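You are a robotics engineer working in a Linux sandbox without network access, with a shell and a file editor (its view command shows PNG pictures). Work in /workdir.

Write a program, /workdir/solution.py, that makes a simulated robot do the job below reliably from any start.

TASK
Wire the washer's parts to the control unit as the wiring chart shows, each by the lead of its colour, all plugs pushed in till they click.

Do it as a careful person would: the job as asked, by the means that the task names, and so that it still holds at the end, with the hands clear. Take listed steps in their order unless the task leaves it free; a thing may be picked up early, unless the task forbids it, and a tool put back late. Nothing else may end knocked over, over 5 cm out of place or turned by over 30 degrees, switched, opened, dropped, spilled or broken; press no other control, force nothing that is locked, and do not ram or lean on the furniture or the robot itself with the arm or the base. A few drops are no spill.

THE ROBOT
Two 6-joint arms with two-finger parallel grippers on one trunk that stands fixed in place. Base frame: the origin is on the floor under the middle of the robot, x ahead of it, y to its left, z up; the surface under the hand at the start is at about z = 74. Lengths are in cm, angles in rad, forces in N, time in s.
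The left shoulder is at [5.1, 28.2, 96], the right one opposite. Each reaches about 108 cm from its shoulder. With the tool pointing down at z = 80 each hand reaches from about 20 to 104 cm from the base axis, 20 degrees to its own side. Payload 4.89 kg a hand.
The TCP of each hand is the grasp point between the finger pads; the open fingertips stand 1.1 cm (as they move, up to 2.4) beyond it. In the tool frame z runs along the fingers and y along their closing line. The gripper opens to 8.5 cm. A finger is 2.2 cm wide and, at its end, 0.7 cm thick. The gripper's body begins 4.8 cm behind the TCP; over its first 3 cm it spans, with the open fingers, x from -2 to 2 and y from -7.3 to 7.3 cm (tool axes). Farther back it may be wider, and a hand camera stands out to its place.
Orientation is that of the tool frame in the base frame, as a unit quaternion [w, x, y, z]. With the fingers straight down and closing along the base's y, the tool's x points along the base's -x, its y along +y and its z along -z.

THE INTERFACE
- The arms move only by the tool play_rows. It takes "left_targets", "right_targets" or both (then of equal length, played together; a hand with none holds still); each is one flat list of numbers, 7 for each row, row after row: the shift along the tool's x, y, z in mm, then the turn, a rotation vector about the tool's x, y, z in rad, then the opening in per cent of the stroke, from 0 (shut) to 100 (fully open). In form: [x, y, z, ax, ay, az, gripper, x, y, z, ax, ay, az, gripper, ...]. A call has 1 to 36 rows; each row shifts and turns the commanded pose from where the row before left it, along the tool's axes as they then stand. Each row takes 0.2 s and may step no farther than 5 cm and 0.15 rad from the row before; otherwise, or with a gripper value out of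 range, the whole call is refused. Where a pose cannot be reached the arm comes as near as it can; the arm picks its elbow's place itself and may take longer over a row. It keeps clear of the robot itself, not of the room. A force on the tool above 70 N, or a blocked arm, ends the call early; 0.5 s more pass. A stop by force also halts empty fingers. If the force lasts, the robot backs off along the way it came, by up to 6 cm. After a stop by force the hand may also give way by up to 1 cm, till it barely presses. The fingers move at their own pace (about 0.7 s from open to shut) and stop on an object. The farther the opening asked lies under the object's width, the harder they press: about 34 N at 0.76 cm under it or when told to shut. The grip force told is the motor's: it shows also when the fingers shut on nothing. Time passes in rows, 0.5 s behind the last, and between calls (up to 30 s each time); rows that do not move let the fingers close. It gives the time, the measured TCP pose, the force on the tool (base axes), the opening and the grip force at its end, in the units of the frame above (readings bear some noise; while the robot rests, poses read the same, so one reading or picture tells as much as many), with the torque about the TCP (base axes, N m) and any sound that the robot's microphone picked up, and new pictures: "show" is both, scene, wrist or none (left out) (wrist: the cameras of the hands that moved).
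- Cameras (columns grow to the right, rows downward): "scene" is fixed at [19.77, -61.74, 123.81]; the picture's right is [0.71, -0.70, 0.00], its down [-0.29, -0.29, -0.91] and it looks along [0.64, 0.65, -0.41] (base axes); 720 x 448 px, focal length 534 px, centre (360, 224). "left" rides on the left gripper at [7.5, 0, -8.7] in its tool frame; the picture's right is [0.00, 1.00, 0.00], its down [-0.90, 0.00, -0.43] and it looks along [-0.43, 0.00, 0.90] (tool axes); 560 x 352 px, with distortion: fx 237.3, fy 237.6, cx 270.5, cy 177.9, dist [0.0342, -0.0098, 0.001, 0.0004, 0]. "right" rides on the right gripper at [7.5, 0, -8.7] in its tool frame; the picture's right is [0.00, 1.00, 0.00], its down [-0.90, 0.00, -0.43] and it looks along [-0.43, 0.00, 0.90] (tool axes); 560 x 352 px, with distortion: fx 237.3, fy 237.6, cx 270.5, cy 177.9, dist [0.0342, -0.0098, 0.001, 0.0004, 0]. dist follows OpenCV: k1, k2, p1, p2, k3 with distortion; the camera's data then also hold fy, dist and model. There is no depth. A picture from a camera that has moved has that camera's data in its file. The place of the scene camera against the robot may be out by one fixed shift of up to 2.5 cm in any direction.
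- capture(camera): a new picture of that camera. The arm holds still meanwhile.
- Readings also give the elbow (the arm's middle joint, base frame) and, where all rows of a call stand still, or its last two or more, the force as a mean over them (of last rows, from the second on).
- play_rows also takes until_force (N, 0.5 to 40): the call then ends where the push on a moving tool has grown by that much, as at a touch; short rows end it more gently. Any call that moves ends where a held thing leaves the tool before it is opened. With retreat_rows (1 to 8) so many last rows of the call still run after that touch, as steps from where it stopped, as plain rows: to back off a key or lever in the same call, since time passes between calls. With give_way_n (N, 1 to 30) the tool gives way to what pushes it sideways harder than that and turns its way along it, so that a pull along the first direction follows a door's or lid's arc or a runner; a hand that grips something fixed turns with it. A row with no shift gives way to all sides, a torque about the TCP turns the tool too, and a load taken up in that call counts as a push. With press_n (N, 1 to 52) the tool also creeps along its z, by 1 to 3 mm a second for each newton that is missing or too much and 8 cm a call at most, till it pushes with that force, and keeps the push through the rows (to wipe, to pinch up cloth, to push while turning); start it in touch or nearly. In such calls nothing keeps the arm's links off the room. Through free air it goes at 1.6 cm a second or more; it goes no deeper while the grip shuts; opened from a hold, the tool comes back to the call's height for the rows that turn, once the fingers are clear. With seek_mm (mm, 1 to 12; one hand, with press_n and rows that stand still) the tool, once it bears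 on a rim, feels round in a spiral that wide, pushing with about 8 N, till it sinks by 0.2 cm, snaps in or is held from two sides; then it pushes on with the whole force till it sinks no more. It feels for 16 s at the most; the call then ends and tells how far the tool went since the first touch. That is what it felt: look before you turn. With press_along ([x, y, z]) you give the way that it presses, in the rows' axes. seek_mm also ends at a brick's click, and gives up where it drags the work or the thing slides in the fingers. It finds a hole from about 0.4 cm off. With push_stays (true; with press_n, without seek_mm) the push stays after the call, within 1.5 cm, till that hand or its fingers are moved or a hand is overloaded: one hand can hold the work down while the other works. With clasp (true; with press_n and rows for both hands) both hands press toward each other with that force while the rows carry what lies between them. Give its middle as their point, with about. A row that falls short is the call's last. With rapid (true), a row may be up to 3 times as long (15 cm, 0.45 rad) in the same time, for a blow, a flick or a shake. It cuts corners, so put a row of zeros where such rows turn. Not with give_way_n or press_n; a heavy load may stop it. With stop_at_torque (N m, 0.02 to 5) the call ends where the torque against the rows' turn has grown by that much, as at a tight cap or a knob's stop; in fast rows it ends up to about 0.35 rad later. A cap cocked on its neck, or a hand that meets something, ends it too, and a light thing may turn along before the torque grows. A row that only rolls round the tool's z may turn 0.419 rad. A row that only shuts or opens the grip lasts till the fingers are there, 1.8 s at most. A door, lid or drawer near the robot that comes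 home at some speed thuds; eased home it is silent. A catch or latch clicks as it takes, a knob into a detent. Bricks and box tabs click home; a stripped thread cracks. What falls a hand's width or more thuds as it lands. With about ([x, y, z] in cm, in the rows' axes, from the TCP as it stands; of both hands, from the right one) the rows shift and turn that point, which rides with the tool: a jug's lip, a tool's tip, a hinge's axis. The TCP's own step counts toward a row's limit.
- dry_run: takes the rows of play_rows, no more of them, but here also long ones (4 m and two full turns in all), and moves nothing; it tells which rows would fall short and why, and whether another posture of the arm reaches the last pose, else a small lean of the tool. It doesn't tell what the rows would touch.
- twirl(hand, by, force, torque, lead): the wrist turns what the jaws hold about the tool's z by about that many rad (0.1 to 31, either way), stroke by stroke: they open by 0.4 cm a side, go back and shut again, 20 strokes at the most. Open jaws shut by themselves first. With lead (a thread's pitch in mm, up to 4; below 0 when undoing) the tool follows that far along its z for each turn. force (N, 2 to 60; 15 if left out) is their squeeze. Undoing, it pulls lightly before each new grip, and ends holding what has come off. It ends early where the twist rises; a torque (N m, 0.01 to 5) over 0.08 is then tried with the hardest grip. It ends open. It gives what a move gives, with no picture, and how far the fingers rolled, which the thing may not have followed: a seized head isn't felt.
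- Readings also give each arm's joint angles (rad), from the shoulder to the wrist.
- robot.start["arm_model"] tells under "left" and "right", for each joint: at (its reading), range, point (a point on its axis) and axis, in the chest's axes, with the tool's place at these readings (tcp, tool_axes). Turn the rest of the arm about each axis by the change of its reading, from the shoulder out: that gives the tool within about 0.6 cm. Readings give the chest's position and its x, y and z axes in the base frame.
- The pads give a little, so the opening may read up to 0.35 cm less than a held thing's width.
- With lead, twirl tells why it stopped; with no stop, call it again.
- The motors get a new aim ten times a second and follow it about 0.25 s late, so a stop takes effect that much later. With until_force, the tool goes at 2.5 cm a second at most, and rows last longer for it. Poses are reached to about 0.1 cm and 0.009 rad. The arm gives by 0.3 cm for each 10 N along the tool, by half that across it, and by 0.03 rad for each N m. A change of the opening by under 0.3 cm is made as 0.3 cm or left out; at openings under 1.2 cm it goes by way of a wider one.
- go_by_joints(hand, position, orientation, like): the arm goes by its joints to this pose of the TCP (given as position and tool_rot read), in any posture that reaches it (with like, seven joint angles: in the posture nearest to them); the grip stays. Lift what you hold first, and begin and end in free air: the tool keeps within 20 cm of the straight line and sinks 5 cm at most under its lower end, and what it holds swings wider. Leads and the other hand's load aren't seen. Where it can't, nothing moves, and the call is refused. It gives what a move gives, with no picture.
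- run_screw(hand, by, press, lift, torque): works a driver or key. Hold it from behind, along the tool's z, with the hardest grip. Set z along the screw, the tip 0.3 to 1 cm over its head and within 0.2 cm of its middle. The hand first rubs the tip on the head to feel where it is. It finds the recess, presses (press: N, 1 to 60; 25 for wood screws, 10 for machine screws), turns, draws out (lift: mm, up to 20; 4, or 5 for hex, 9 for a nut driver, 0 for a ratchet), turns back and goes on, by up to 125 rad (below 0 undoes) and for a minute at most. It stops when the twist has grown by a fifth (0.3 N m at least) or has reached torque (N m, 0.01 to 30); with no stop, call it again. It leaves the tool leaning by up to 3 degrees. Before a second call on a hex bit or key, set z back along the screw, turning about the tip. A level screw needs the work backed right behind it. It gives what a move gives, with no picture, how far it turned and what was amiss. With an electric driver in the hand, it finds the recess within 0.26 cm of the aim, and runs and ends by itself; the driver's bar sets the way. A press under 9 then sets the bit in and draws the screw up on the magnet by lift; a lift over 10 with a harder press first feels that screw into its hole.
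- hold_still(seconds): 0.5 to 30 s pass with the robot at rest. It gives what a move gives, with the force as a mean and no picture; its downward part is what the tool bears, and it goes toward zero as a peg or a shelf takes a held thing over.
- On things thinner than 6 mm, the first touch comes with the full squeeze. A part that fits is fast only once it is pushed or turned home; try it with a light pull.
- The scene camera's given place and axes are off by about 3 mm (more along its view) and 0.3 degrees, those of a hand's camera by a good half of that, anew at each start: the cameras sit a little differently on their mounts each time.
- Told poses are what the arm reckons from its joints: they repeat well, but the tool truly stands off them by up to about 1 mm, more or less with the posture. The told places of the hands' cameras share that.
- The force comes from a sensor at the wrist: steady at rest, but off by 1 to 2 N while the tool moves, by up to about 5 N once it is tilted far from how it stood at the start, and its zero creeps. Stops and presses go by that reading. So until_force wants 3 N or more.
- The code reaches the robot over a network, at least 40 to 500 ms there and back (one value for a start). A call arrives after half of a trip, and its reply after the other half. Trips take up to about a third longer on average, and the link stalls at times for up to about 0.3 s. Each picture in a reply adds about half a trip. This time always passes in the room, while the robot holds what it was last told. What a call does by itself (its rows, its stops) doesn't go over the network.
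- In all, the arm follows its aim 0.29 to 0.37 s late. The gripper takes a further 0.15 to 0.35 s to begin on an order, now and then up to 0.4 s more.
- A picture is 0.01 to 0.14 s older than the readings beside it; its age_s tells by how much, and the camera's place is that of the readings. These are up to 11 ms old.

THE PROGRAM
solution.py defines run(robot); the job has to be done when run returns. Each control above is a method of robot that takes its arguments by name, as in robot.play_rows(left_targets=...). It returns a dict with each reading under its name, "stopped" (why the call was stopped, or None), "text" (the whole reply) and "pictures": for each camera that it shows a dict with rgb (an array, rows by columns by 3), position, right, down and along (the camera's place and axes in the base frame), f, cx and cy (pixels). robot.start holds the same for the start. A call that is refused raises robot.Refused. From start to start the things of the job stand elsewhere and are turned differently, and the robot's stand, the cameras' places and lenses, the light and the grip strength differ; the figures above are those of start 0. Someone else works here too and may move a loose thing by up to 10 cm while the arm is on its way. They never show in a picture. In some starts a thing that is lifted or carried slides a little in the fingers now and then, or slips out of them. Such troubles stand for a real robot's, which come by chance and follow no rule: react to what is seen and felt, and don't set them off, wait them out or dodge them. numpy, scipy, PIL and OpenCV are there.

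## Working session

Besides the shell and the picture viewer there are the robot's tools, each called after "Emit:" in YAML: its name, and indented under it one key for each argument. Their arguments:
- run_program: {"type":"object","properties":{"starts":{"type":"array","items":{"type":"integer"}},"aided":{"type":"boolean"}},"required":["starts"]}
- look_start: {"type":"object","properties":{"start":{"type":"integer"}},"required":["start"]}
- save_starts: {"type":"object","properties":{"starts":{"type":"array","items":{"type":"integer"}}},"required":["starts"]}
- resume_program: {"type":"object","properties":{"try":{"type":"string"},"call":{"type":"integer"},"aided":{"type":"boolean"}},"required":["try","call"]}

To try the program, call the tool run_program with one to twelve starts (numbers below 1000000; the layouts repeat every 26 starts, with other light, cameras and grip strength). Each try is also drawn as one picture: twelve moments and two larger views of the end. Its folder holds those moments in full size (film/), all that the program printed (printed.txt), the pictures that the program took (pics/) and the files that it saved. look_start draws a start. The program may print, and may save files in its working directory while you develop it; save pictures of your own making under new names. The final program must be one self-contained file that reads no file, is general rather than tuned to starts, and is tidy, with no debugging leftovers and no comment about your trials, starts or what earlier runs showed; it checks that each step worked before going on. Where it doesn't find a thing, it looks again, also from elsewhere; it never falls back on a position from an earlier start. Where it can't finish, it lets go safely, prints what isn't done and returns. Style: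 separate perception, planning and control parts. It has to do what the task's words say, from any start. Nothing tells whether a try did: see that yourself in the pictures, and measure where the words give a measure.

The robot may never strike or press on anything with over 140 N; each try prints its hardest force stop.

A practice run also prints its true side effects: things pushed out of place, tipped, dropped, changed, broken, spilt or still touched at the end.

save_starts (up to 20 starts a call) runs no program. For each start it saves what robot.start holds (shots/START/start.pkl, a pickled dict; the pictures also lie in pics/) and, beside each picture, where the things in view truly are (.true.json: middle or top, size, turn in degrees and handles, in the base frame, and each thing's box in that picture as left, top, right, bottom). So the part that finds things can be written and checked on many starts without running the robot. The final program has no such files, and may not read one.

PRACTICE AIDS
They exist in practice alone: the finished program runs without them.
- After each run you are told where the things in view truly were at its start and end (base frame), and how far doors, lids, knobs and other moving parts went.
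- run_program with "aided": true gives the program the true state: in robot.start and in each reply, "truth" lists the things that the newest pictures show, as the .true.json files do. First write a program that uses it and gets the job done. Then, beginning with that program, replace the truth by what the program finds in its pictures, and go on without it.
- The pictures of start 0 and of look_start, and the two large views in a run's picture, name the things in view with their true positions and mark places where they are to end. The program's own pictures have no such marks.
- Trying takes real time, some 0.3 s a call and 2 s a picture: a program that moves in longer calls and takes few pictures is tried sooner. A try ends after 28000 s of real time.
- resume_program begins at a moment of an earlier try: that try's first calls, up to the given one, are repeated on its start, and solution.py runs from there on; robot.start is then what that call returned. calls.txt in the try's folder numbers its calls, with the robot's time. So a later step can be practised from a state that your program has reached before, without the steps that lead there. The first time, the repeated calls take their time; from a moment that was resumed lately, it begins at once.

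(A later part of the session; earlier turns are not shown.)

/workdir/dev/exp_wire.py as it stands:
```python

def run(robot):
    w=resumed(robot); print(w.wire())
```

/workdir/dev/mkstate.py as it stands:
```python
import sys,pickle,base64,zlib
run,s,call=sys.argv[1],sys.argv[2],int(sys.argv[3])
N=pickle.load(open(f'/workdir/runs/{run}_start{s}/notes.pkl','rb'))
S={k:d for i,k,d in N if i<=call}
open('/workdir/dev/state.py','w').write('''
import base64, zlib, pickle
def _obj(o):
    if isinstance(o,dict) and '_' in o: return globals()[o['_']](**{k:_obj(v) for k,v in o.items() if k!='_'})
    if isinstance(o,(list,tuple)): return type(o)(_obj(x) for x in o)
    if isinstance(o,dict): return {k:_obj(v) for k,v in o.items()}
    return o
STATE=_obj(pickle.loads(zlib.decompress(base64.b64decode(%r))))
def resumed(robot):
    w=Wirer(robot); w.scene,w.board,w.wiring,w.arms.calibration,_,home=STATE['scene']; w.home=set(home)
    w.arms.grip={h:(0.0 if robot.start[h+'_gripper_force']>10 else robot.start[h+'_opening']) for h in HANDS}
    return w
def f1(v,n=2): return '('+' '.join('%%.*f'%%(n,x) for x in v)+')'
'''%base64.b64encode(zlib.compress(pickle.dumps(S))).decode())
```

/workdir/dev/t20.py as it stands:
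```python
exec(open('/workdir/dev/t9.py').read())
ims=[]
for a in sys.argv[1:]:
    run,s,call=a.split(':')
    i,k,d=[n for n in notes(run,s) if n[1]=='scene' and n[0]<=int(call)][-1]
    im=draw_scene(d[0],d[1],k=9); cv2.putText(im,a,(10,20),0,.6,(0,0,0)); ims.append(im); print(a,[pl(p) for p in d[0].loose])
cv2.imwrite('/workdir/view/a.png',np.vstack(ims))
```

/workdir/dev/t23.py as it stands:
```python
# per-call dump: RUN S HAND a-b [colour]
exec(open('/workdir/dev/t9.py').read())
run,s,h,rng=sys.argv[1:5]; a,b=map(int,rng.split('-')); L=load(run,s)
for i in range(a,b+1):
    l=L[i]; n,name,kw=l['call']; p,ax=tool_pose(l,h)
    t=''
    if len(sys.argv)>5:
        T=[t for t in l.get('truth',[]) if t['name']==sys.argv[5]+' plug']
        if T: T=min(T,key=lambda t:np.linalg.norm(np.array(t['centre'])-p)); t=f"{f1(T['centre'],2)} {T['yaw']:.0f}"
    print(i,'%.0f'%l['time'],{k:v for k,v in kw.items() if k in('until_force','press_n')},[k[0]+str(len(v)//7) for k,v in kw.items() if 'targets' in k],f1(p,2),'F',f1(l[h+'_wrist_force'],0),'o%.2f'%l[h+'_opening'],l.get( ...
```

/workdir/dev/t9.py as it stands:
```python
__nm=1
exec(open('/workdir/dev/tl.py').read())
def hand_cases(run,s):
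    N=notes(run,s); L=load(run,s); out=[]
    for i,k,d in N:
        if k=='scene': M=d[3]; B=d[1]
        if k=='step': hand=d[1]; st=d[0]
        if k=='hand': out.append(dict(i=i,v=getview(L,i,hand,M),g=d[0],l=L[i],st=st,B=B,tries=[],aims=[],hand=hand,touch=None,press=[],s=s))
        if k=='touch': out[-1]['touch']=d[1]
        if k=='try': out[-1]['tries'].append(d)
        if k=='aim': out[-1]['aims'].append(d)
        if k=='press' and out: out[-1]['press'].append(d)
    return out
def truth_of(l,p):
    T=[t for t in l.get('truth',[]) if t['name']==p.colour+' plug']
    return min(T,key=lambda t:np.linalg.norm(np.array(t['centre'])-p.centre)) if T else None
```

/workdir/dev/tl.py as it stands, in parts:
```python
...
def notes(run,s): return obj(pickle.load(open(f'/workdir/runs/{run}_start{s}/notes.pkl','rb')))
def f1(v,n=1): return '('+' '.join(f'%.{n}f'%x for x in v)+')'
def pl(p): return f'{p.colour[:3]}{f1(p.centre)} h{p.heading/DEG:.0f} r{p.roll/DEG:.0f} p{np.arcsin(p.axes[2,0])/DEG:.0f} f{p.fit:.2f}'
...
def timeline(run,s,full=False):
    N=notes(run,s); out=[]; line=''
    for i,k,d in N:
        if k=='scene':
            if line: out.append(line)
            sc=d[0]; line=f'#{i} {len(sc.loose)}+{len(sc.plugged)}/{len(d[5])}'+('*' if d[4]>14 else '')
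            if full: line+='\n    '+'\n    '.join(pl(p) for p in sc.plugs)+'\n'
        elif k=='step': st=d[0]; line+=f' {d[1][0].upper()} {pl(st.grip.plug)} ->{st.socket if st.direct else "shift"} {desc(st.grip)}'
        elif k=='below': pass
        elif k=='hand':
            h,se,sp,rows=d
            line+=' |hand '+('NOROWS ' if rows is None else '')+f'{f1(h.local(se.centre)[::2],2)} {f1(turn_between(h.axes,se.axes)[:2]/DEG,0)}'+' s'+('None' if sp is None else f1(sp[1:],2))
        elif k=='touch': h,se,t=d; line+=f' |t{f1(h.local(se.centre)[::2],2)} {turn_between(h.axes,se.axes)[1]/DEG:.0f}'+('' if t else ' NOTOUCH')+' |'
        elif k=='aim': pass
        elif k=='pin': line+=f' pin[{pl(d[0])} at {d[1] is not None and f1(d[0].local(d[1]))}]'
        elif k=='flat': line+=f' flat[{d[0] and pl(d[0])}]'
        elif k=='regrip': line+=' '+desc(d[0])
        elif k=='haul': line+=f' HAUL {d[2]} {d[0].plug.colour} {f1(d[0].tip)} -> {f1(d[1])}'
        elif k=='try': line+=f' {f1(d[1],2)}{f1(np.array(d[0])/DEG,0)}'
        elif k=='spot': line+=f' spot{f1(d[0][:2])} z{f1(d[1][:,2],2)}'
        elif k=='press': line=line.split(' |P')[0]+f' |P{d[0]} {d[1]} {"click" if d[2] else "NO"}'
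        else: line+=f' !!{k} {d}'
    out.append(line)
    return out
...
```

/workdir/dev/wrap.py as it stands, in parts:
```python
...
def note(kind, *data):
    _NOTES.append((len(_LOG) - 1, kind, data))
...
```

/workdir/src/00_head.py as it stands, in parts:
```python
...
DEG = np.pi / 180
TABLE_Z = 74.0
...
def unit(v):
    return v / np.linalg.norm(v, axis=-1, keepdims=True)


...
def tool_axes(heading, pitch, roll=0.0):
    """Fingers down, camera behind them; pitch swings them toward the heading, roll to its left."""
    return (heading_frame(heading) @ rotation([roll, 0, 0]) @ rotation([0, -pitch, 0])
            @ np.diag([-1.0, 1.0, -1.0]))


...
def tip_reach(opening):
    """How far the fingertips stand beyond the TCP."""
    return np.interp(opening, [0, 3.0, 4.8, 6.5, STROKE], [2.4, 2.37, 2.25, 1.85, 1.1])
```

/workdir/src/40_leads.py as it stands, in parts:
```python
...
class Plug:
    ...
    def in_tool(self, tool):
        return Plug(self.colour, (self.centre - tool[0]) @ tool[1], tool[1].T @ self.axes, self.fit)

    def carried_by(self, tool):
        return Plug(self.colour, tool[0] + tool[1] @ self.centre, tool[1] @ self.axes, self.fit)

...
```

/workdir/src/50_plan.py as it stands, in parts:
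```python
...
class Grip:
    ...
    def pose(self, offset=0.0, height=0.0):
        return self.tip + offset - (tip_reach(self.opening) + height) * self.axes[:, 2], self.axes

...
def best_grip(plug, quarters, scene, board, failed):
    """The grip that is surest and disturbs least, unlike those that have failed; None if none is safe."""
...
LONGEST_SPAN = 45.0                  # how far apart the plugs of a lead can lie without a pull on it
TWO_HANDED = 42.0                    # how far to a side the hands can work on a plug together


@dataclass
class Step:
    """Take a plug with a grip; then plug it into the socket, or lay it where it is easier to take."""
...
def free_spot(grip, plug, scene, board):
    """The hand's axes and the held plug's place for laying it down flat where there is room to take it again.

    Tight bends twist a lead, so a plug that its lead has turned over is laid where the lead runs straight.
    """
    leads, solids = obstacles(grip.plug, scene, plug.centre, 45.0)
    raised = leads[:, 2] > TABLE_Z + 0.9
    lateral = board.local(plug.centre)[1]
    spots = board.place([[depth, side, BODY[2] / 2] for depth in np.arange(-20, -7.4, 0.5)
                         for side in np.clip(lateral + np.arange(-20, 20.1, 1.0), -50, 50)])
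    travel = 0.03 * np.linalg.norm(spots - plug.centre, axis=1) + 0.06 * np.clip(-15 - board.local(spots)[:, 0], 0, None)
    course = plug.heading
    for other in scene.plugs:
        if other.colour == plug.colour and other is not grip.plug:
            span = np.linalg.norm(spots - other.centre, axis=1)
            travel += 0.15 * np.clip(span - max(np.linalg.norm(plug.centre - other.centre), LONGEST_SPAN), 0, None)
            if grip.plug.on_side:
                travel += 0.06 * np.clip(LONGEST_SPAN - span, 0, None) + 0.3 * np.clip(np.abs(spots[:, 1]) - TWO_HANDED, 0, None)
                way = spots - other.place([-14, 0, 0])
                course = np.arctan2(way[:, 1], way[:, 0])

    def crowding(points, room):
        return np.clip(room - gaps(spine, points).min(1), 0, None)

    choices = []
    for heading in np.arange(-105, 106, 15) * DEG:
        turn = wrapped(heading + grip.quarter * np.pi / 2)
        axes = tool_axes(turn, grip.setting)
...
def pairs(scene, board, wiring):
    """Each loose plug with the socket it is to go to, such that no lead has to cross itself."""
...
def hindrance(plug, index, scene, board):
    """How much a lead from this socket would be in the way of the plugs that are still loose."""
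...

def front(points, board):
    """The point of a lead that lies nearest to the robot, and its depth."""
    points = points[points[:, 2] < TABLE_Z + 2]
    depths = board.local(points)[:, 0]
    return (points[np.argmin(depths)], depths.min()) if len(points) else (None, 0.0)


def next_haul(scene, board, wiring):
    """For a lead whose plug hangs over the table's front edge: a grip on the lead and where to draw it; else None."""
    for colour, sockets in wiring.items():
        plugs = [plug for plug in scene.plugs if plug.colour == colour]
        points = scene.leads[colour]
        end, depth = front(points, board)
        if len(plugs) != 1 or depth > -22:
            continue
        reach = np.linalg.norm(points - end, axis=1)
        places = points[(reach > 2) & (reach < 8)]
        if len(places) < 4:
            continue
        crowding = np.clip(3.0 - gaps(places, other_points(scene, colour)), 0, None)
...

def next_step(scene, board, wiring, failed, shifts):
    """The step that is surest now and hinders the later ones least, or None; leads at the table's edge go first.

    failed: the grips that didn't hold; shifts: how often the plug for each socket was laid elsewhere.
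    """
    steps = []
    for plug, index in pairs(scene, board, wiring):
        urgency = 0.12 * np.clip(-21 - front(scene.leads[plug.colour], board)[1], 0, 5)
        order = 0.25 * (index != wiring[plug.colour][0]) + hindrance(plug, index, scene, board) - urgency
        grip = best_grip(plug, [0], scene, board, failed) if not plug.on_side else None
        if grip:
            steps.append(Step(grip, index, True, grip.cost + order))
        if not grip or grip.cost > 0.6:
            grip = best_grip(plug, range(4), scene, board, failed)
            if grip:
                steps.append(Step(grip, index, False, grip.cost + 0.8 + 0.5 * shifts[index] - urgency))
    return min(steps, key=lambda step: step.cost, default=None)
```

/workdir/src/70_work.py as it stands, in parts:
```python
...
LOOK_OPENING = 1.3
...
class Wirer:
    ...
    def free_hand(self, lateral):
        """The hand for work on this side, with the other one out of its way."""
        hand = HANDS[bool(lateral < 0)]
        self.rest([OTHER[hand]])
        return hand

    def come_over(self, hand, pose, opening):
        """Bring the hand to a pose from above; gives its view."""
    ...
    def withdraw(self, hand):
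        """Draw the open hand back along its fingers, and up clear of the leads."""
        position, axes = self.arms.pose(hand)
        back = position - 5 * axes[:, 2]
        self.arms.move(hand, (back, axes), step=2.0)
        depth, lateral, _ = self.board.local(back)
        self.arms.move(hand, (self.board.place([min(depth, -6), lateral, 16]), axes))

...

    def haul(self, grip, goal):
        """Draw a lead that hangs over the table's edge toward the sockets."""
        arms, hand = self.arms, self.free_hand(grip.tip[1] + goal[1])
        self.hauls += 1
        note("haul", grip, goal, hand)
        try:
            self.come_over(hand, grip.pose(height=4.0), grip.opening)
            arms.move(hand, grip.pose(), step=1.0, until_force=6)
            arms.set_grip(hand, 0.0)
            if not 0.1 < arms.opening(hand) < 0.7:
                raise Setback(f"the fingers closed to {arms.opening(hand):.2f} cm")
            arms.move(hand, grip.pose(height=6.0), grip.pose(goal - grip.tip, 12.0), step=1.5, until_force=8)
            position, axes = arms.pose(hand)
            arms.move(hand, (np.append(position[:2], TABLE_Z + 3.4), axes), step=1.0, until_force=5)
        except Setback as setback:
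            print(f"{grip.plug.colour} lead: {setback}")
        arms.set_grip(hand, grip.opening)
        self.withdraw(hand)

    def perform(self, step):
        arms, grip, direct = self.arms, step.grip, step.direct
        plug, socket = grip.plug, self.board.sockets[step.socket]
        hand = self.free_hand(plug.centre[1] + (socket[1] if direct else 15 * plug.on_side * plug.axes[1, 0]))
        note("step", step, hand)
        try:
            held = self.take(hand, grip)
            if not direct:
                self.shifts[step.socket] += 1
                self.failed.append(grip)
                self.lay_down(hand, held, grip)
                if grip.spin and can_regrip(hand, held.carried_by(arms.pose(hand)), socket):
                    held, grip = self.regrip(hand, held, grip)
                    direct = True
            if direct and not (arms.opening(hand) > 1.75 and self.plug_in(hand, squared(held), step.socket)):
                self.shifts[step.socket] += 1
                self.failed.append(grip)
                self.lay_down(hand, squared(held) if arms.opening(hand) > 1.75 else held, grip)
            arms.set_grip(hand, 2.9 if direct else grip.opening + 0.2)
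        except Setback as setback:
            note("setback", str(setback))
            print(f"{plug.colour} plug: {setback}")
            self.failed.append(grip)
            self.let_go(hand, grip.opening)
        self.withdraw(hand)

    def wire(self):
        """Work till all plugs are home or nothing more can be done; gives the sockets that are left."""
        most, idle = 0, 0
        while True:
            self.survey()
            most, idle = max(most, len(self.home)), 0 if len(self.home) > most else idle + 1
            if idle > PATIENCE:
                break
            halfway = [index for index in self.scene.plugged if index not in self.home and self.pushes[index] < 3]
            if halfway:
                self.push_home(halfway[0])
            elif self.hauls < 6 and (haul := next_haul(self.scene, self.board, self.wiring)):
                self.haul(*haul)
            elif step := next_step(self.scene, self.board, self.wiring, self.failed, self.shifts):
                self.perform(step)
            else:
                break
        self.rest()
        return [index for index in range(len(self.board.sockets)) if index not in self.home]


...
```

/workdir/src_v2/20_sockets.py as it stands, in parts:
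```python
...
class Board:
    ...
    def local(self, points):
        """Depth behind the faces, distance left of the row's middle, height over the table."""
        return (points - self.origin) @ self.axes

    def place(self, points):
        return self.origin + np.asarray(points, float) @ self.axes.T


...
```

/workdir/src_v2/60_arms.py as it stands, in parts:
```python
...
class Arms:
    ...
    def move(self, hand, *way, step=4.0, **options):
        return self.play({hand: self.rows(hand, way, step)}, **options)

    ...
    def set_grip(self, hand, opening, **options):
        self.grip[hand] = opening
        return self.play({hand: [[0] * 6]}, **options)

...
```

View /workdir/view/a.png

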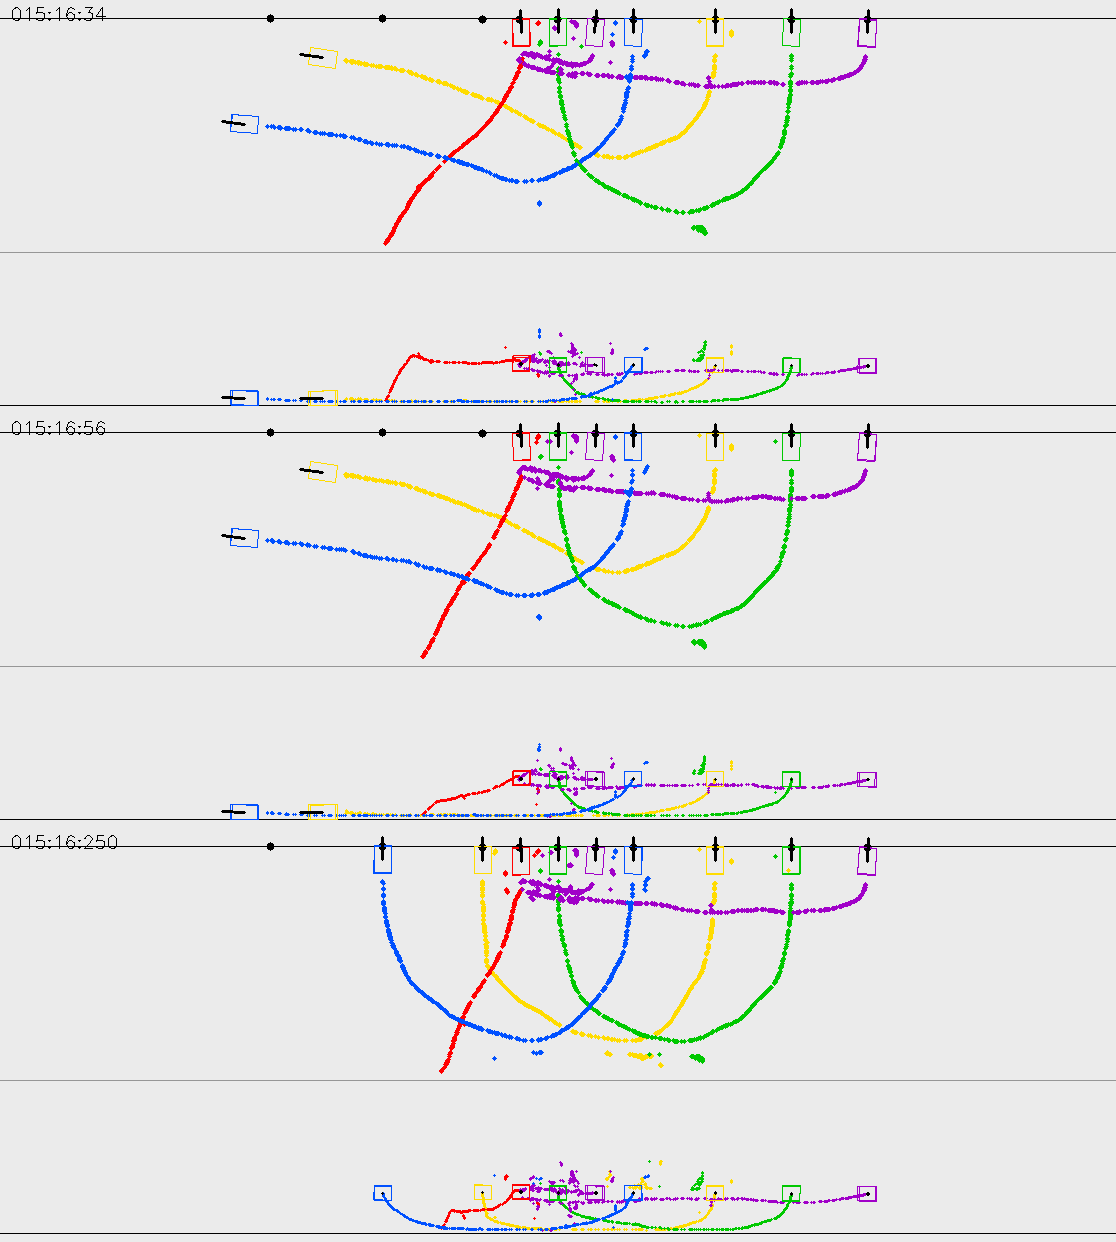

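```bash
cd /workdir; cp -r src src_v3; python3 - <<'E'
import re
p='src/50_plan.py'; s=open(p).read()
a=s.index('def front(points, board):'); b=s.index('def next_step(')
s=s[:a]+'''def front(points, board):
    """The point of a lead that lies nearest to the robot, stray points aside, and its depth."""
    points = points[points[:, 2] < TABLE_Z + 1.5]
    points = points[cKDTree(points).query_ball_point(points, 2.0, return_length=True) > 3]
    depths = board.local(points)[:, 0]
    return (points[np.argmin(depths)], depths.min()) if len(points) else (None, 0.0)


def next_haul(scene, board, wiring):
    """For a lead that runs from a socket over the table's front edge: its plug, where it leaves, which way to draw it."""
    for colour, sockets in wiring.items():
        plugged = [index for index in sockets if index in scene.plugged]
        end, depth = front(scene.leads[colour], board)
        if len(plugged) == 1 and depth < BRINK + 1.5 and not any(plug.colour == colour for plug in scene.loose):
            return scene.plugged[plugged[0]], end, np.sign(2 * plugged[0] - sum(sockets))
    return None


'''+s[b:]
old=s[s.index('    steps = []\n    for plug, index in pairs'):]
new='''    steps = []
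    for plug, index in pairs(scene, board, wiring):
        depth = front(scene.leads[plug.colour], board)[1]
        urgency = 0.12 * np.clip(BRINK + 3.5 - depth, 0, 5)
        order = 0.25 * (index != wiring[plug.colour][0]) + hindrance(plug, index, scene, board) - urgency
        grip = best_grip(plug, [0], scene, board, failed) if not plug.on_side else None
        if grip:
            steps.append(Step(grip, index, True, grip.cost + order))
        if grip and depth < BRINK and not shifts[index] and any(i in scene.plugged for i in wiring[plug.colour]):
            steps.append(Step(grip, index, False, grip.cost + 0.5 - urgency))
        if not grip or grip.cost > 0.6:
            grip = best_grip(plug, range(4), scene, board, failed)
            if grip:
                steps.append(Step(grip, index, False, grip.cost + 0.8 + 0.5 * shifts[index] - urgency))
    return min(steps, key=lambda step: step.cost, default=None)
'''
s=s.replace(old,new)
s=s.replace('''TWO_HANDED = 42.0                    # how far to a side the hands can work on a plug together
''','''TWO_HANDED = 42.0                    # how far to a side the hands can work on a plug together
BRINK = -24.5                        # the depth from which on a lead may slide off the table
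''')
old='''    Tight bends twist a lead, so a plug that its lead has turned over is laid where the lead runs straight.
    """
'''
new='''    A lead that has turned its plug over, or that bulges out to the table's edge, is laid straight.
    """
    straighten = grip.plug.on_side or front(scene.leads[plug.colour], board)[1] < BRINK
'''
assert old in s; s=s.replace(old,new)
old="            if grip.plug.on_side:\n                travel += 0.06"
assert old in s; s=s.replace(old,"            if straighten:\n                travel += 0.06")
open(p,'w').write(s)

p='src/70_work.py'; s=open(p).read()
a=s.index('    def haul(self'); b=s.index('    def perform(')
s=s[:a]+'''    def haul(self, plug, end, side):
        """Draw a hanging lead onto the table: it runs between the fingers as they go along the edge, then inward."""
        arms, board = self.arms, self.board
        anchor, start = board.local(plug.place([-3, 0, 0])), board.local(end + 1.5 * unit(plug.centre - end))
        hand = self.free_hand(end[1] + 20 * side)
        self.hauls += 1
        note("haul", plug, end, side, hand)

        def at(depth, lateral, height=0.05):
            axes = tool_axes(board.heading + np.arctan2(anchor[1] - lateral, anchor[0] - depth), 0)
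            return board.place([depth, lateral, height]) - tip_reach(LOOK_OPENING) * axes[:, 2], axes

        def swung(depth, radius):
            return anchor[1] + side * np.sqrt(max(radius ** 2 - (anchor[0] - depth) ** 2, 0))

        try:
            self.come_over(hand, at(*start[:2], 5.0), 2.9)
            arms.move(hand, at(*start[:2]), step=1.0, until_force=6)
            arms.set_grip(hand, LOOK_OPENING)
            arms.move(hand, *(at(start[0], lateral) for lateral in np.linspace(start[1], swung(start[0], LONGEST_SPAN), 5)),
                      step=2.0, until_force=6)
            radius = np.linalg.norm((board.local(arms.pose(hand)[0]) - anchor)[:2]) - 1.5
            arms.move(hand, at(-11, swung(-11, radius)), step=2.0, until_force=10)
        except Setback as setback:
            print(f"{plug.colour} lead: {setback}")
        arms.set_grip(hand, 2.9)
        self.withdraw(hand)

'''+s[b:]
old='''            elif self.hauls < 6 and (haul := next_haul(self.scene, self.board, self.wiring)):
                self.haul(*haul)
            elif step := next_step(self.scene, self.board, self.wiring, self.failed, self.shifts):
                self.perform(step)
'''
new='''            elif step := next_step(self.scene, self.board, self.wiring, self.failed, self.shifts):
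                self.perform(step)
            elif self.hauls < 4 and (haul := next_haul(self.scene, self.board, self.wiring)):
                self.haul(*haul)
'''
assert old in s; s=s.replace(old,new)
open(p,'w').write(s)
p='dev/tl.py'; s=open(p).read()
s=s.replace("line+=f' HAUL {d[2]} {d[0].plug.colour} {f1(d[0].tip)} -> {f1(d[1])}'","line+=f' HAUL {d[-1]} {f1(d[1])} {d[2]}'")
open(p,'w').write(s)
E
cat > dev/t27.py <<'E'
exec(open('/workdir/dev/t9.py').read())
from collections import Counter
import os
for d0 in sorted(glob.glob('/workdir/runs/009_*')+glob.glob('/workdir/runs/012_*')):
    run,s=os.path.basename(d0).split('_start')
    for i,k,d in notes(run,s):
        if k=='scene':
            sc,B,W=d[:3]; F={c:round(front(P,B)[1],1) for c,P in sc.leads.items() if front(P,B)[1]<BRINK and any(p.colour==c for p in sc.loose)}
            h=next_haul(sc,B,W)
            if h: print(run,s,i,'HAUL',pl(h[0]),f1(h[1]),h[2])
            if not F: continue
            st=next_step(sc,B,W,[],Counter()); t=''
            if not st.direct:
                ax,spot=free_spot(st.grip,st.grip.plug,sc,B); after=st.grip.plug.in_tool(st.grip.pose()).carried_by((np.zeros(3),ax)); t=f'{f1(spot)} h{after.heading/DEG:.0f}'
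            print(run,s,i,{c[:3]:float(v) for c,v in F.items()},pl(st.grip.plug)[:26],st.socket,st.direct,round(st.cost,2),t)
E
grep -n "class Board" -A32 src/20_sockets.py; python3 dev/t27.py
```

```text
5:class Board:
6-    """The row of sockets from left to right; axes: into the sockets, to the left, up."""
7-    sockets: np.ndarray
8-    axes: np.ndarray
9-
10-    @property
11-    def heading(self):
12-        return np.arctan2(self.axes[1, 0], self.axes[0, 0])
13-
14-    @property
15-    def origin(self):
16-        return np.append(self.sockets[:, :2].mean(0), TABLE_Z)
17-
18-    def local(self, points):
19-        """Depth behind the faces, distance left of the row's middle, height over the table."""
20-        return (points - self.origin) @ self.axes
21-
22-    def place(self, points):
23-        return self.origin + np.asarray(points, float) @ self.axes.T
24-
25-
26-def socket_pattern(step, size):
27-    """The hole and the rim of a socket as masks of a rectified patch."""
28-    a, b = [np.abs(np.arange(n) - (n - 1) / 2) * step for n in (int(round(s / step)) for s in size)]
29-
30-    def box(width, height):
31-        return np.outer(np.clip((height / 2 - b) / step + 0.5, 0, 1), np.clip((width / 2 - a) / step + 0.5, 0, 1))
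32-
33-    return box(*SOCKET_HOLE), box(*SOCKET_RIM) - box(*SOCKET_HOLE)
34-
35-
36-def dark_windows(view):
37-    """Middles (pixels) and areas of the dark four-sided spots that lie within a bright frame."""
009 1 113 {'gre': -26.0} gre(72.6 -9.9 74.8) h2 r1  4 True -0.59 
009 1 143 {'gre': -26.0} gre(65.1 -49.2 74.9) h-63  8 False -0.09 (70.5 -42.2 74.8) h-90
009 1 210 {'gre': -25.8} gre(63.5 -43.1 74.9) h-79  8 False -0.08 (67.5 -42.1 74.8) h-90
009 1 239 {'gre': -25.8} gre(63.5 -43.0 74.9) h-79  8 False -0.08 (67.5 -42.0 74.8) h-90
009 1 306 {'gre': -26.0} gre(63.5 -43.0 74.9) h-77  8 False -0.04 (71.0 -40.0 74.8) h-90
009 1 373 {'gre': -26.1} pur(78.2 -44.7 74.8) h-5 r 9 True -0.05 
009 1 403 {'gre': -25.8} gre(63.4 -42.8 74.8) h-75  8 False -0.07 (66.0 -42.8 74.8) h-90
009 1 431 {'gre': -25.8} gre(63.4 -42.8 74.9) h-75  8 False -0.06 (66.0 -42.8 74.8) h-90
009 1 449 {'gre': -26.0} gre(63.4 -42.9 74.9) h-74  8 False -0.09 (66.0 -41.8 74.8) h-75
009 1 476 {'gre': -25.9} gre(63.4 -42.8 74.9) h-74  8 False -0.09 (66.0 -41.8 74.8) h-75
009 1 503 {'gre': -26.0} gre(63.4 -42.8 74.8) h-74  8 True -0.34 
009 10 551 {'blu': -25.4} pur(67.5 -42.9 74.8) h-79  9 True 0.23 
009 10 618 {'blu': -25.6} pur(67.5 -43.0 74.8) h-79  9 True 0.2 
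009 10 645 {'blu': -25.6} yel(78.3 -17.6 75.6) h5 r- 7 True 0.27 
009 10 712 {'blu': -25.8} yel(77.4 -15.7 75.6) h21 r 7 True 0.59 
009 10 851 {'blu': -25.8} blu(62.1 -10.3 75.0) h109  6 False 0.62 (73.9 -11.3 74.8) h-14
009 11 14 {'gre': -26.0} gre(61.8 18.6 74.8) h126 r 4 True -0.58 
009 11 43 {'gre': -25.2} gre(70.1 -43.0 74.8) h-53  8 False -0.0 (69.9 -42.0 74.8) h-90
009 11 71 {'gre': -25.3} gre(70.1 -43.0 74.8) h-53  8 False -0.0 (70.4 -42.0 74.8) h-90
009 11 138 {'gre': -25.6} gre(68.6 -40.3 74.9) h-72  8 False -0.04 (69.9 -41.3 74.8) h-90
009 11 165 {'gre': -25.8} gre(68.6 -40.3 74.9) h-66  8 False -0.07 (69.9 -41.3 74.8) h-90
009 11 192 {'gre': -25.7} gre(68.6 -40.3 74.9) h-65  8 True -0.31 
009 11 220 {'gre': -25.9} gre(68.6 -40.3 74.9) h-65  8 True -0.33 
009 13 40 {'gre': -25.9} gre(65.0 -28.4 74.8) h-53  8 False -0.09 (71.0 -41.4 74.8) h-90
009 13 78 {'gre': -26.0} gre(64.9 -28.5 74.8) h-42  8 False -0.09 (69.0 -41.5 74.8) h-90
009 13 145 {'gre': -26.1} gre(64.9 -28.5 74.8) h-42  8 False -0.1 (69.0 -41.5 74.8) h-90
009 13 175 {'gre': -26.0} gre(64.9 -28.5 74.8) h-42  8 False -0.09 (69.0 -41.5 74.8) h-90
009 13 242 {'gre': -26.0} gre(62.8 -27.4 75.1) h-53  8 False -0.09 (69.0 -41.4 74.8) h-90
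009 13 260 {'gre': -26.0} gre(62.8 -27.4 75.0) h-53  8 True -0.34 
009 13 306 {'gre': -26.0} gre(62.8 -27.3 75.1) h-53  8 True -0.33 
009 2 42 {'gre': -24.6} red(69.1 -13.9 74.8) h-88  3 True 0.01 
009 2 364 {'yel': -26.2} yel(69.9 -21.3 74.9) h-27  7 True -0.35 
009 3 44 {'gre': -25.9} gre(64.0 -36.1 74.9) h-45  8 False -0.07 (70.5 -42.1 74.8) h-90
009 3 86 {'gre': -25.8} gre(63.9 -36.3 75.1) h-29  8 False -0.06 (69.0 -41.3 74.8) h-90
009 3 104 {'gre': -25.7} gre(63.9 -36.3 75.2) h-29  8 False -0.05 (69.0 -41.3 74.8) h-90
009 3 142 {'gre': -25.7} gre(63.9 -36.3 75.2) h-29  8 False -0.05 (69.0 -41.3 74.8) h-90
009 3 169 {'gre': -25.5} gre(63.9 -36.2 75.1) h-29  8 False -0.03 (69.0 -41.2 74.8) h-90
009 3 236 {'gre': -25.8} gre(63.9 -36.3 75.2) h-29  8 False -0.07 (69.0 -41.3 74.8) h-90
009 3 303 {'gre': -25.8} gre(63.9 -36.3 75.1) h-28  8 False -0.07 (69.0 -41.3 74.8) h-90
009 3 370 {'gre': -25.9} gre(63.9 -36.2 75.2) h-29  8 False -0.07 (69.0 -41.2 74.8) h-90
009 3 400 {'gre': -25.7} gre(63.9 -36.2 75.1) h-29  8 False -0.06 (69.0 -41.3 74.8) h-90
009 3 542 {'pur': -25.8} pur(71.0 -39.3 74.8) h-51  9 False -0.06 (71.0 -41.3 74.8) h-90
009 3 609 {'pur': -25.7, 'blu': -25.5} blu(74.0 -21.5 74.8) h-12  6 True -0.54 
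009 3 638 {'pur': -25.6} pur(71.0 -39.3 74.9) h-51  9 False -0.04 (71.0 -41.3 74.8) h-90
009 3 656 {'pur': -26.2} pur(71.0 -39.3 74.9) h-51  9 False -0.08 (71.0 -41.3 74.8) h-90
009 3 683 {'pur': -25.8} pur(71.0 -39.3 74.8) h-51  9 True -0.31 
009 4 138 {'gre': -25.9} gre(76.1 3.6 74.7) h10 r-1 4 True -0.09 
009 4 205 {'gre': -25.8} gre(76.1 3.6 74.7) h10 r-1 4 True -0.44 
009 4 233 {'gre': -25.8} gre(76.1 3.6 74.7) h10 r-1 4 True -0.08 
009 4 260 {'gre': -25.9} gre(76.1 3.6 74.7) h10 r-1 4 True -0.09 
009 4 289 {'gre': -26.0} gre(64.7 -42.9 74.9) h-74  8 False -0.1 (70.6 -41.9 74.8) h-90
009 4 307 {'gre': -26.0} gre(64.7 -42.9 74.8) h-74  8 False -0.1 (70.6 -41.9 74.8) h-90
009 4 374 {'gre': -25.9} gre(64.7 -42.9 74.8) h-74  8 True -0.34 
009 5 43 {'gre': -24.9} gre(65.7 -40.9 74.7) h-73  8 False 0.06 (70.5 -41.9 74.8) h-90
009 5 110 {'gre': -24.9} gre(65.7 -40.9 74.7) h-73  8 False 0.06 (70.5 -41.8 74.8) h-90
009 5 177 {'gre': -24.9} gre(65.7 -40.9 74.7) h-73  8 False 0.06 (70.5 -41.9 74.8) h-90
009 5 207 {'gre': -24.9} gre(65.7 -40.9 74.7) h-73  8 False 0.06 (70.5 -41.8 74.8) h-90
009 5 225 {'gre': -24.9} gre(65.7 -40.9 74.7) h-73  8 False 0.06 (70.5 -41.8 74.8) h-90
009 5 243 {'gre': -24.9} gre(65.6 -40.9 74.7) h-73  8 False 0.06 (70.5 -41.9 74.8) h-90
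009 5 273 {'gre': -24.9} gre(65.6 -40.9 74.7) h-73  8 False 0.07 (70.5 -41.8 74.8) h-90
009 6 81 {'red': -25.8} red(78.5 16.1 74.9) h5 r0  3 True -0.58 
009 6 137 {'gre': -25.5} gre(73.0 -21.0 74.9) h-56  8 False 0.02 (71.9 -33.0 74.8) h-90
009 6 167 {'gre': -25.6} gre(72.6 -21.3 74.8) h-57  8 False 0.08 (70.9 -32.3 74.8) h-90
009 6 196 {'gre': -25.6} gre(72.6 -21.3 74.9) h-57  8 False 0.08 (70.9 -32.3 74.8) h-90
009 6 263 {'gre': -25.5} gre(72.6 -21.3 74.8) h-57  8 True -0.18 
009 6 291 {'gre': -25.5} gre(72.6 -21.3 74.8) h-57  8 True -0.18 
009 6 358 {'gre': -24.5} gre(77.7 -16.9 74.8) h-15  8 True -0.16 
009 8 42 {'gre': -24.6} red(69.6 -23.4 74.7) h-84  3 True 0.0 
009 8 339 {'gre': -24.8} gre(68.2 -35.7 74.8) h-72  8 False 0.05 (71.0 -41.7 74.8) h-90
009 8 357 {'gre': -24.8} blu(73.2 -28.5 74.8) h-82  6 True 0.01 
009 8 384 {'gre': -24.8} gre(68.2 -35.7 74.8) h-72  8 True -0.2 
009 9 99 {'red': -26.2} red(65.2 39.2 74.7) h57 r- 0 False -0.06 (70.3 41.2 74.8) h90
009 9 250 {'gre': -25.3} gre(78.0 -21.2 74.8) h-0 r 8 True -0.26 
012 14 79 {'gre': -25.8} gre(65.4 -39.1 74.9) h-73  8 False -0.07 (70.9 -42.1 74.8) h-90
012 14 101 {'gre': -25.7} gre(65.4 -39.2 74.8) h-73  8 False -0.06 (70.9 -41.2 74.8) h-90
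012 14 128 {'gre': -25.7} gre(65.4 -39.1 74.8) h-73  8 False -0.07 (70.9 -42.1 74.8) h-90
012 14 146 {'gre': -25.7} gre(65.4 -39.1 74.8) h-73  8 False -0.06 (70.9 -41.1 74.8) h-90
012 14 175 {'gre': -25.8} gre(65.4 -39.2 74.8) h-73  8 False 0.29 (70.9 -41.2 74.8) h-90
012 14 193 {'gre': -25.7} gre(65.4 -39.1 74.8) h-73  8 False 0.29 (70.9 -42.1 74.8) h-90
012 16 97 {'red': -26.2, 'gre': -25.9} red(63.1 36.8 74.8) h60 r0 0 False -0.1 (70.9 41.8 74.8) h90
012 16 115 {'red': -26.4, 'gre': -25.9} red(63.1 36.8 74.8) h60 r0 0 False -0.1 (70.4 41.8 74.8) h90
012 16 142 {'red': -26.3, 'gre': -25.9} gre(68.2 -28.6 74.7) h-68  8 True -0.31 
012 16 169 {'red': -26.3, 'gre': -25.9} gre(68.2 -28.7 74.7) h-68  8 True -0.3 
012 16 197 {'red': -26.1} red(63.1 36.8 74.8) h60 r- 0 False -0.1 (70.4 41.8 74.8) h90
012 16 215 {'red': -26.3} red(63.1 36.8 74.8) h60 r- 0 False -0.09 (70.4 41.8 74.8) h90
012 16 247 HAUL red(84.4 4.1 78.5) h1 r1 p-1 f0.85 (61.0 -2.2 74.4) 1
012 16 280 HAUL red(84.4 4.1 78.5) h1 r1 p-1 f0.87 (61.0 -2.2 74.4) 1
012 16 312 HAUL red(84.4 4.1 78.5) h2 r0 p-0 f0.84 (61.0 -2.2 74.4) 1
012 17 119 {'pur': -25.9} pur(70.8 -42.7 74.8) h-39  9 False -0.08 (70.9 -41.7 74.8) h-90
012 17 146 {'pur': -25.9} pur(70.8 -42.7 74.8) h-39  9 False -0.08 (70.9 -41.7 74.8) h-90
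012 17 173 {'pur': -25.8} pur(70.9 -42.7 74.8) h-38  9 False -0.08 (70.9 -41.7 74.8) h-90
012 17 191 {'pur': -25.9} pur(70.8 -42.7 74.9) h-39  9 False -0.09 (70.9 -41.7 74.8) h-90
012 17 219 {'pur': -25.9} pur(70.9 -42.7 74.8) h-38  9 False -0.09 (70.9 -41.7 74.8) h-90
012 17 237 {'pur': -25.0} pur(70.8 -42.9 74.9) h-39  9 False 0.03 (70.9 -41.9 74.8) h-90
012 17 264 {'pur': -25.4} pur(70.8 -43.0 74.8) h-39  9 False -0.03 (70.9 -42.0 74.8) h-90
012 17 282 {'pur': -25.8} pur(70.9 -43.1 74.9) h-39  9 True -0.32 
012 18 71 {'gre': -25.8} gre(68.5 -34.4 74.8) h-59  8 False -0.06 (71.2 -41.4 74.8) h-90
012 19 69 {'gre': -25.1} gre(66.1 -40.0 74.8) h-74  8 False 0.01 (70.9 -42.0 74.8) h-90
012 19 124 {'gre': -24.6} gre(64.6 -32.7 74.8) h-81  8 False 0.07 (70.9 -41.7 74.8) h-90
012 19 157 {'gre': -24.6} gre(64.6 -32.7 74.8) h-81  8 False 0.07 (70.9 -41.7 74.8) h-90
012 19 183 {'gre': -24.7} gre(64.6 -32.7 74.8) h-81  8 False 0.07 (70.9 -41.7 74.8) h-90
012 19 209 {'gre': -24.7} gre(64.6 -32.7 74.8) h-81  8 False 0.07 (70.9 -41.7 74.8) h-90
012 19 235 {'gre': -24.7} gre(64.6 -32.7 74.8) h-81  8 False 0.06 (70.9 -41.7 74.8) h-90
012 19 262 {'gre': -24.7} gre(64.6 -32.7 74.7) h-81  8 False 0.06 (70.9 -41.7 74.8) h-90
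012 19 289 {'gre': -24.6} gre(64.6 -32.7 74.8) h-81  8 False 0.07 (70.9 -41.7 74.8) h-90
012 19 317 {'gre': -24.7} gre(64.6 -32.7 74.8) h-81  8 False 0.07 (70.9 -41.7 74.8) h-90
012 19 345 {'gre': -25.7} gre(64.6 -32.7 74.8) h-75  8 True -0.32 
012 20 99 {'gre': -25.4} gre(69.2 -37.6 74.9) h-63  8 False -0.02 (71.1 -41.6 74.8) h-90
012 20 127 {'gre': -25.5} gre(69.2 -37.6 74.9) h-63  8 False -0.02 (71.1 -41.6 74.8) h-90
012 22 100 {'gre': -25.2} gre(65.3 -26.9 74.8) h-71  8 True -0.14 
012 22 128 {'gre': -25.3} gre(64.3 -24.4 74.9) h-77  8 True -0.26 
012 23 71 {'gre': -25.7} gre(66.6 -32.3 74.8) h-62  8 False -0.05 (71.0 -41.3 74.8) h-90
012 23 99 {'gre': -25.6} gre(66.5 -32.2 74.9) h-61  8 False -0.04 (71.0 -41.2 74.8) h-90
012 23 131 {'gre': -25.8} gre(66.5 -32.2 74.8) h-61  8 False -0.06 (71.0 -41.2 74.8) h-90
012 23 149 {'gre': -25.9} gre(66.5 -32.2 74.9) h-61  8 False -0.08 (71.0 -41.2 74.8) h-90
012 23 167 {'gre': -25.8} gre(66.5 -32.2 74.9) h-61  8 False -0.06 (71.0 -41.2 74.8) h-90
012 23 196 {'gre': -25.8} gre(66.4 -32.2 74.9) h-61  8 True -0.32 
012 23 223 {'gre': -25.9} gre(66.5 -32.2 74.9) h-61  8 True -0.34 
```

```bash
cd /workdir; python3 - <<'E'
p='src/50_plan.py'; s=open(p).read()
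old="travel += 0.06 * np.clip(LONGEST_SPAN - span, 0, None) + 0.3 * np.clip(np.abs(spots[:, 1]) - TWO_HANDED, 0, None)\n"
new="travel += 0.06 * np.clip(LONGEST_SPAN - span, 0, None)\n                travel += 0.3 * grip.plug.on_side * np.clip(np.abs(spots[:, 1]) - TWO_HANDED, 0, None)\n"
assert old in s; open(p,'w').write(s.replace(old,new))
E
python3 dev/mkstate.py 012 16 312; dev/build.sh dev/state.py dev/exp_wire.py
```

```text
1658 solution.py
```

Emit:
resume_program:
  try: "012_start16"
  call: 312
  aided: true

```text
start 16: the program ran to its end; ended at 1110 s after 121 calls; force stops 0; side effects: none; picture: runs/016_start16/film.png
truly, at the start (base frame, cm): red lead middle [64.2, 8.6, 74.4]; red plug middle [63.2, 36.5, 74.8], turned 0.0 degrees; red plug middle [69.2, -18.6, 74.8], turned -172.0 degrees; blue lead middle [75.2, 5.6, 74.3]; blue plug middle [74.1, 33.7, 74.8], turned 4.0 degrees; blue plug middle [74.1, -22.4, 74.8], turned 171.0 degrees; yellow lead middle [82.8, -1.0, 74.3]; yellow plug middle [81.5, 27.1, 74.8], turned 2.0 degrees; yellow plug middle [84.3, -29.0, 74.8], turned -177.0 degrees; green lead middle [67.8, 1.5, 74.3]; green plug middle [72.7, 29.0, 74.8], turned -21.0 degrees; green plug middle [67.9, -26.5, 74.8], turned -177.0 degrees; purple lead middle [79.3, -14.9, 74.3]; purple plug middle [83.9, 12.9, 74.8], turned -8.0 degrees; purple plug middle [75.3, -42.7, 74.8], turned 172.0 degrees
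truly, at the end (base frame, cm): red lead middle [73.7, 18.6, 76.4]; red plug middle [85.0, 32.0, 78.5], turned -90.0 degrees; red plug middle [85.0, 4.1, 78.5], turned -88.0 degrees; blue lead middle [72.8, 8.3, 75.8]; blue plug middle [85.0, 19.5, 78.5], turned -91.0 degrees; blue plug middle [85.0, -8.4, 78.5], turned -91.0 degrees; yellow lead middle [72.1, -3.2, 75.5]; yellow plug middle [85.0, 8.4, 78.5], turned -90.0 degrees; yellow plug middle [84.9, -17.5, 78.5], turned -90.0 degrees; green lead middle [71.5, -12.8, 75.9]; green plug middle [85.0, 0.0, 78.5], turned -90.0 degrees; green plug middle [85.0, -26.0, 78.5], turned -90.0 degrees; purple lead middle [76.9, -13.5, 77.0]; purple plug middle [84.9, -4.1, 78.5], turned -93.0 degrees; purple plug middle [84.9, -34.4, 78.5], turned -93.0 degrees
red plug: stopped in row 2 (left hand): the held thing left the tool; the commanded pose is now the measured one
[]
```

```bash
cd /workdir; python3 dev/tl.py 016 16 | cut -c1-330
```

```text
== 16
#12 0+9/9* HAUL left (61.1 -2.2 74.4) 1
#34 0+9/9* HAUL left (61.0 10.6 74.4) 1
#56 0+9/9* HAUL left (61.0 11.3 74.4) 1
#73 1+9/9 L red(68.0 43.2 74.8) h114 r2 p0 f0.91 ->0 q0 c0.02 (-0.4 -0.0 -0.3) o3.0 e0 z(15 0) !!setback ('stopped in row 2 (left hand): the held thing left the tool; the commanded pose is now the measured one',)
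#90 1+9/9 L red(68.1 42.9 74.8) h115 r1 p0 f0.92 ->0 q0 c0.24 (-0.4 -0.0 -0.3) o2.9 e-3 z(15 -0) |hand (-0.00 0.00) (-1 -0) s(0.00 0.09) |t(-0.14 0.12) 0 | (0.65 -0.06 0.05)(0 1 0) |P15.3 0.41 click
#120 0+10/10
```

```bash
cd /workdir; python3 dev/t23.py 016 16 left 15-22 red | cut -c1-170; python3 dev/t23.py 016 16 left 37-44 red | cut -c1-170; python3 dev/t23.py 016 16 left 59-66 red | cut -c1-170;  python3 dev/t23.py 016 16 left 75-82 red | cut -c1-170; python3 dev/t20.py 016:16:34 016:16:73 >/dev/null
```

```text
15 834 {} ['l5'] (62.47 -1.80 81.45) F (1 1 0) o2.89   (85.00 4.20 78.50) -88
16 838 {'until_force': 6} ['l6'] (62.53 -1.83 76.71) F (0 1 2) o2.89  stopped in row 6 (left hand): the force on the tool changed by as much (85.00 4.20 78.50) -88
17 840 {} ['l1'] (62.57 -1.88 76.76) F (2 -0 3) o1.32   (85.00 4.20 78.50) -88
18 841 {'until_force': 6} ['l25'] (62.54 -1.78 76.79) F (0 2 2) o1.27  stopped in row 2 (left hand): the force on the tool changed by as much (85.00 4.20 78.50) -88
19 851 {'until_force': 10} ['l14'] (73.02 17.38 76.75) F (1 2 3) o1.27  stopped in row 13 (left hand): the force on the tool changed by as muc (85.00 4.20 78.50) -88
20 853 {} ['l1'] (72.90 17.23 76.66) F (-0 -0 1) o2.89   (85.00 4.20 78.50) -88
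21 854 {} ['l3'] (72.95 17.24 81.72) F (-0 -1 -0) o2.89   (85.00 4.20 78.50) -88
22 856 {} ['l3'] (72.88 17.39 89.93) F (0 1 0) o2.89   (85.00 4.20 78.50) -88
37 892 {} ['l5'] (62.52 10.17 81.36) F (0 1 0) o2.89   (85.00 4.10 78.50) -88
38 895 {'until_force': 6} ['l5'] (62.43 10.11 76.51) F (0 1 0) o2.89   (85.00 4.10 78.50) -88
39 896 {} ['l1'] (62.43 10.11 76.51) F (0 1 0) o1.27   (85.00 4.10 78.50) -88
40 902 {'until_force': 6} ['l21'] (62.41 22.45 76.41) F (0 1 0) o1.27  stopped in row 9 (left hand): the force on the tool changed by as much (57.10 24.80 54.00) 46
41 909 {'until_force': 10} ['l7'] (74.98 28.04 76.54) F (0 -3 1) o1.27   (56.40 27.30 69.20) 63
42 910 {} ['l1'] (74.93 28.13 76.49) F (0 -0 1) o2.89   (56.60 27.50 68.40) 62
43 912 {} ['l3'] (74.91 28.10 81.45) F (0 0 0) o2.89   (57.40 28.30 68.50) 63
44 913 {} ['l3'] (74.98 28.16 90.01) F (0 1 -0) o2.89   (85.00 4.10 78.50) -88
59 950 {} ['l5'] (62.40 10.96 81.32) F (0 1 1) o2.89   (85.00 4.10 78.50) -88
60 952 {'until_force': 6} ['l5'] (62.55 10.85 76.49) F (0 0 0) o2.89   (85.00 4.10 78.50) -88
61 954 {} ['l1'] (62.55 10.85 76.49) F (0 1 0) o1.27   (85.00 4.10 78.50) -88
62 963 {'until_force': 6} ['l21'] (62.57 29.42 76.41) F (0 1 1) o1.27  stopped in row 13 (left hand): the force on the tool changed by as muc (57.30 33.20 59.20) 36
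63 969 {'until_force': 10} ['l7'] (74.88 33.36 76.44) F (0 -2 0) o1.27   (58.30 34.30 73.20) 85
64 970 {} ['l1'] (74.87 33.35 76.46) F (0 0 0) o2.89   (58.10 34.60 72.70) 71
65 972 {} ['l3'] (74.88 33.38 81.39) F (0 0 -0) o2.92   (58.70 35.20 72.90) 74
66 973 {} ['l3'] (74.92 33.34 90.04) F (0 1 0) o2.89   (67.90 43.70 74.80) 24
75 997 {} ['l15'] (69.06 41.12 89.05) F (2 0 1) o3.00   (67.90 43.70 74.80) 24
76 999 {} ['l5'] (68.96 40.98 82.03) F (1 0 1) o3.00   (67.90 43.70 74.80) 24
77 1000 {} ['l2'] (68.68 41.66 79.25) F (1 1 1) o3.00   (67.90 43.70 74.80) 24
78 1002 {'until_force': 6} ['l3'] (68.47 42.42 76.68) F (1 0 0) o3.00   (67.90 43.70 74.80) 24
79 1004 {} ['l1'] (68.48 42.43 76.68) F (1 0 0) o1.89   (67.90 43.70 74.80) 24
80 1006 {'until_force': 18} ['l23'] (68.76 41.78 79.30) F (1 1 0) o0.00  stopped in row 2 (left hand): the held thing left the tool; the comman (67.90 43.40 74.80) 24
81 1007 {} ['l1'] (68.76 41.78 79.31) F (1 0 0) o3.00   (67.90 43.40 74.80) 24
82 1008 {} ['l3'] (69.28 40.60 84.18) F (1 0 0) o3.00   (67.90 43.40 74.80) 24
```

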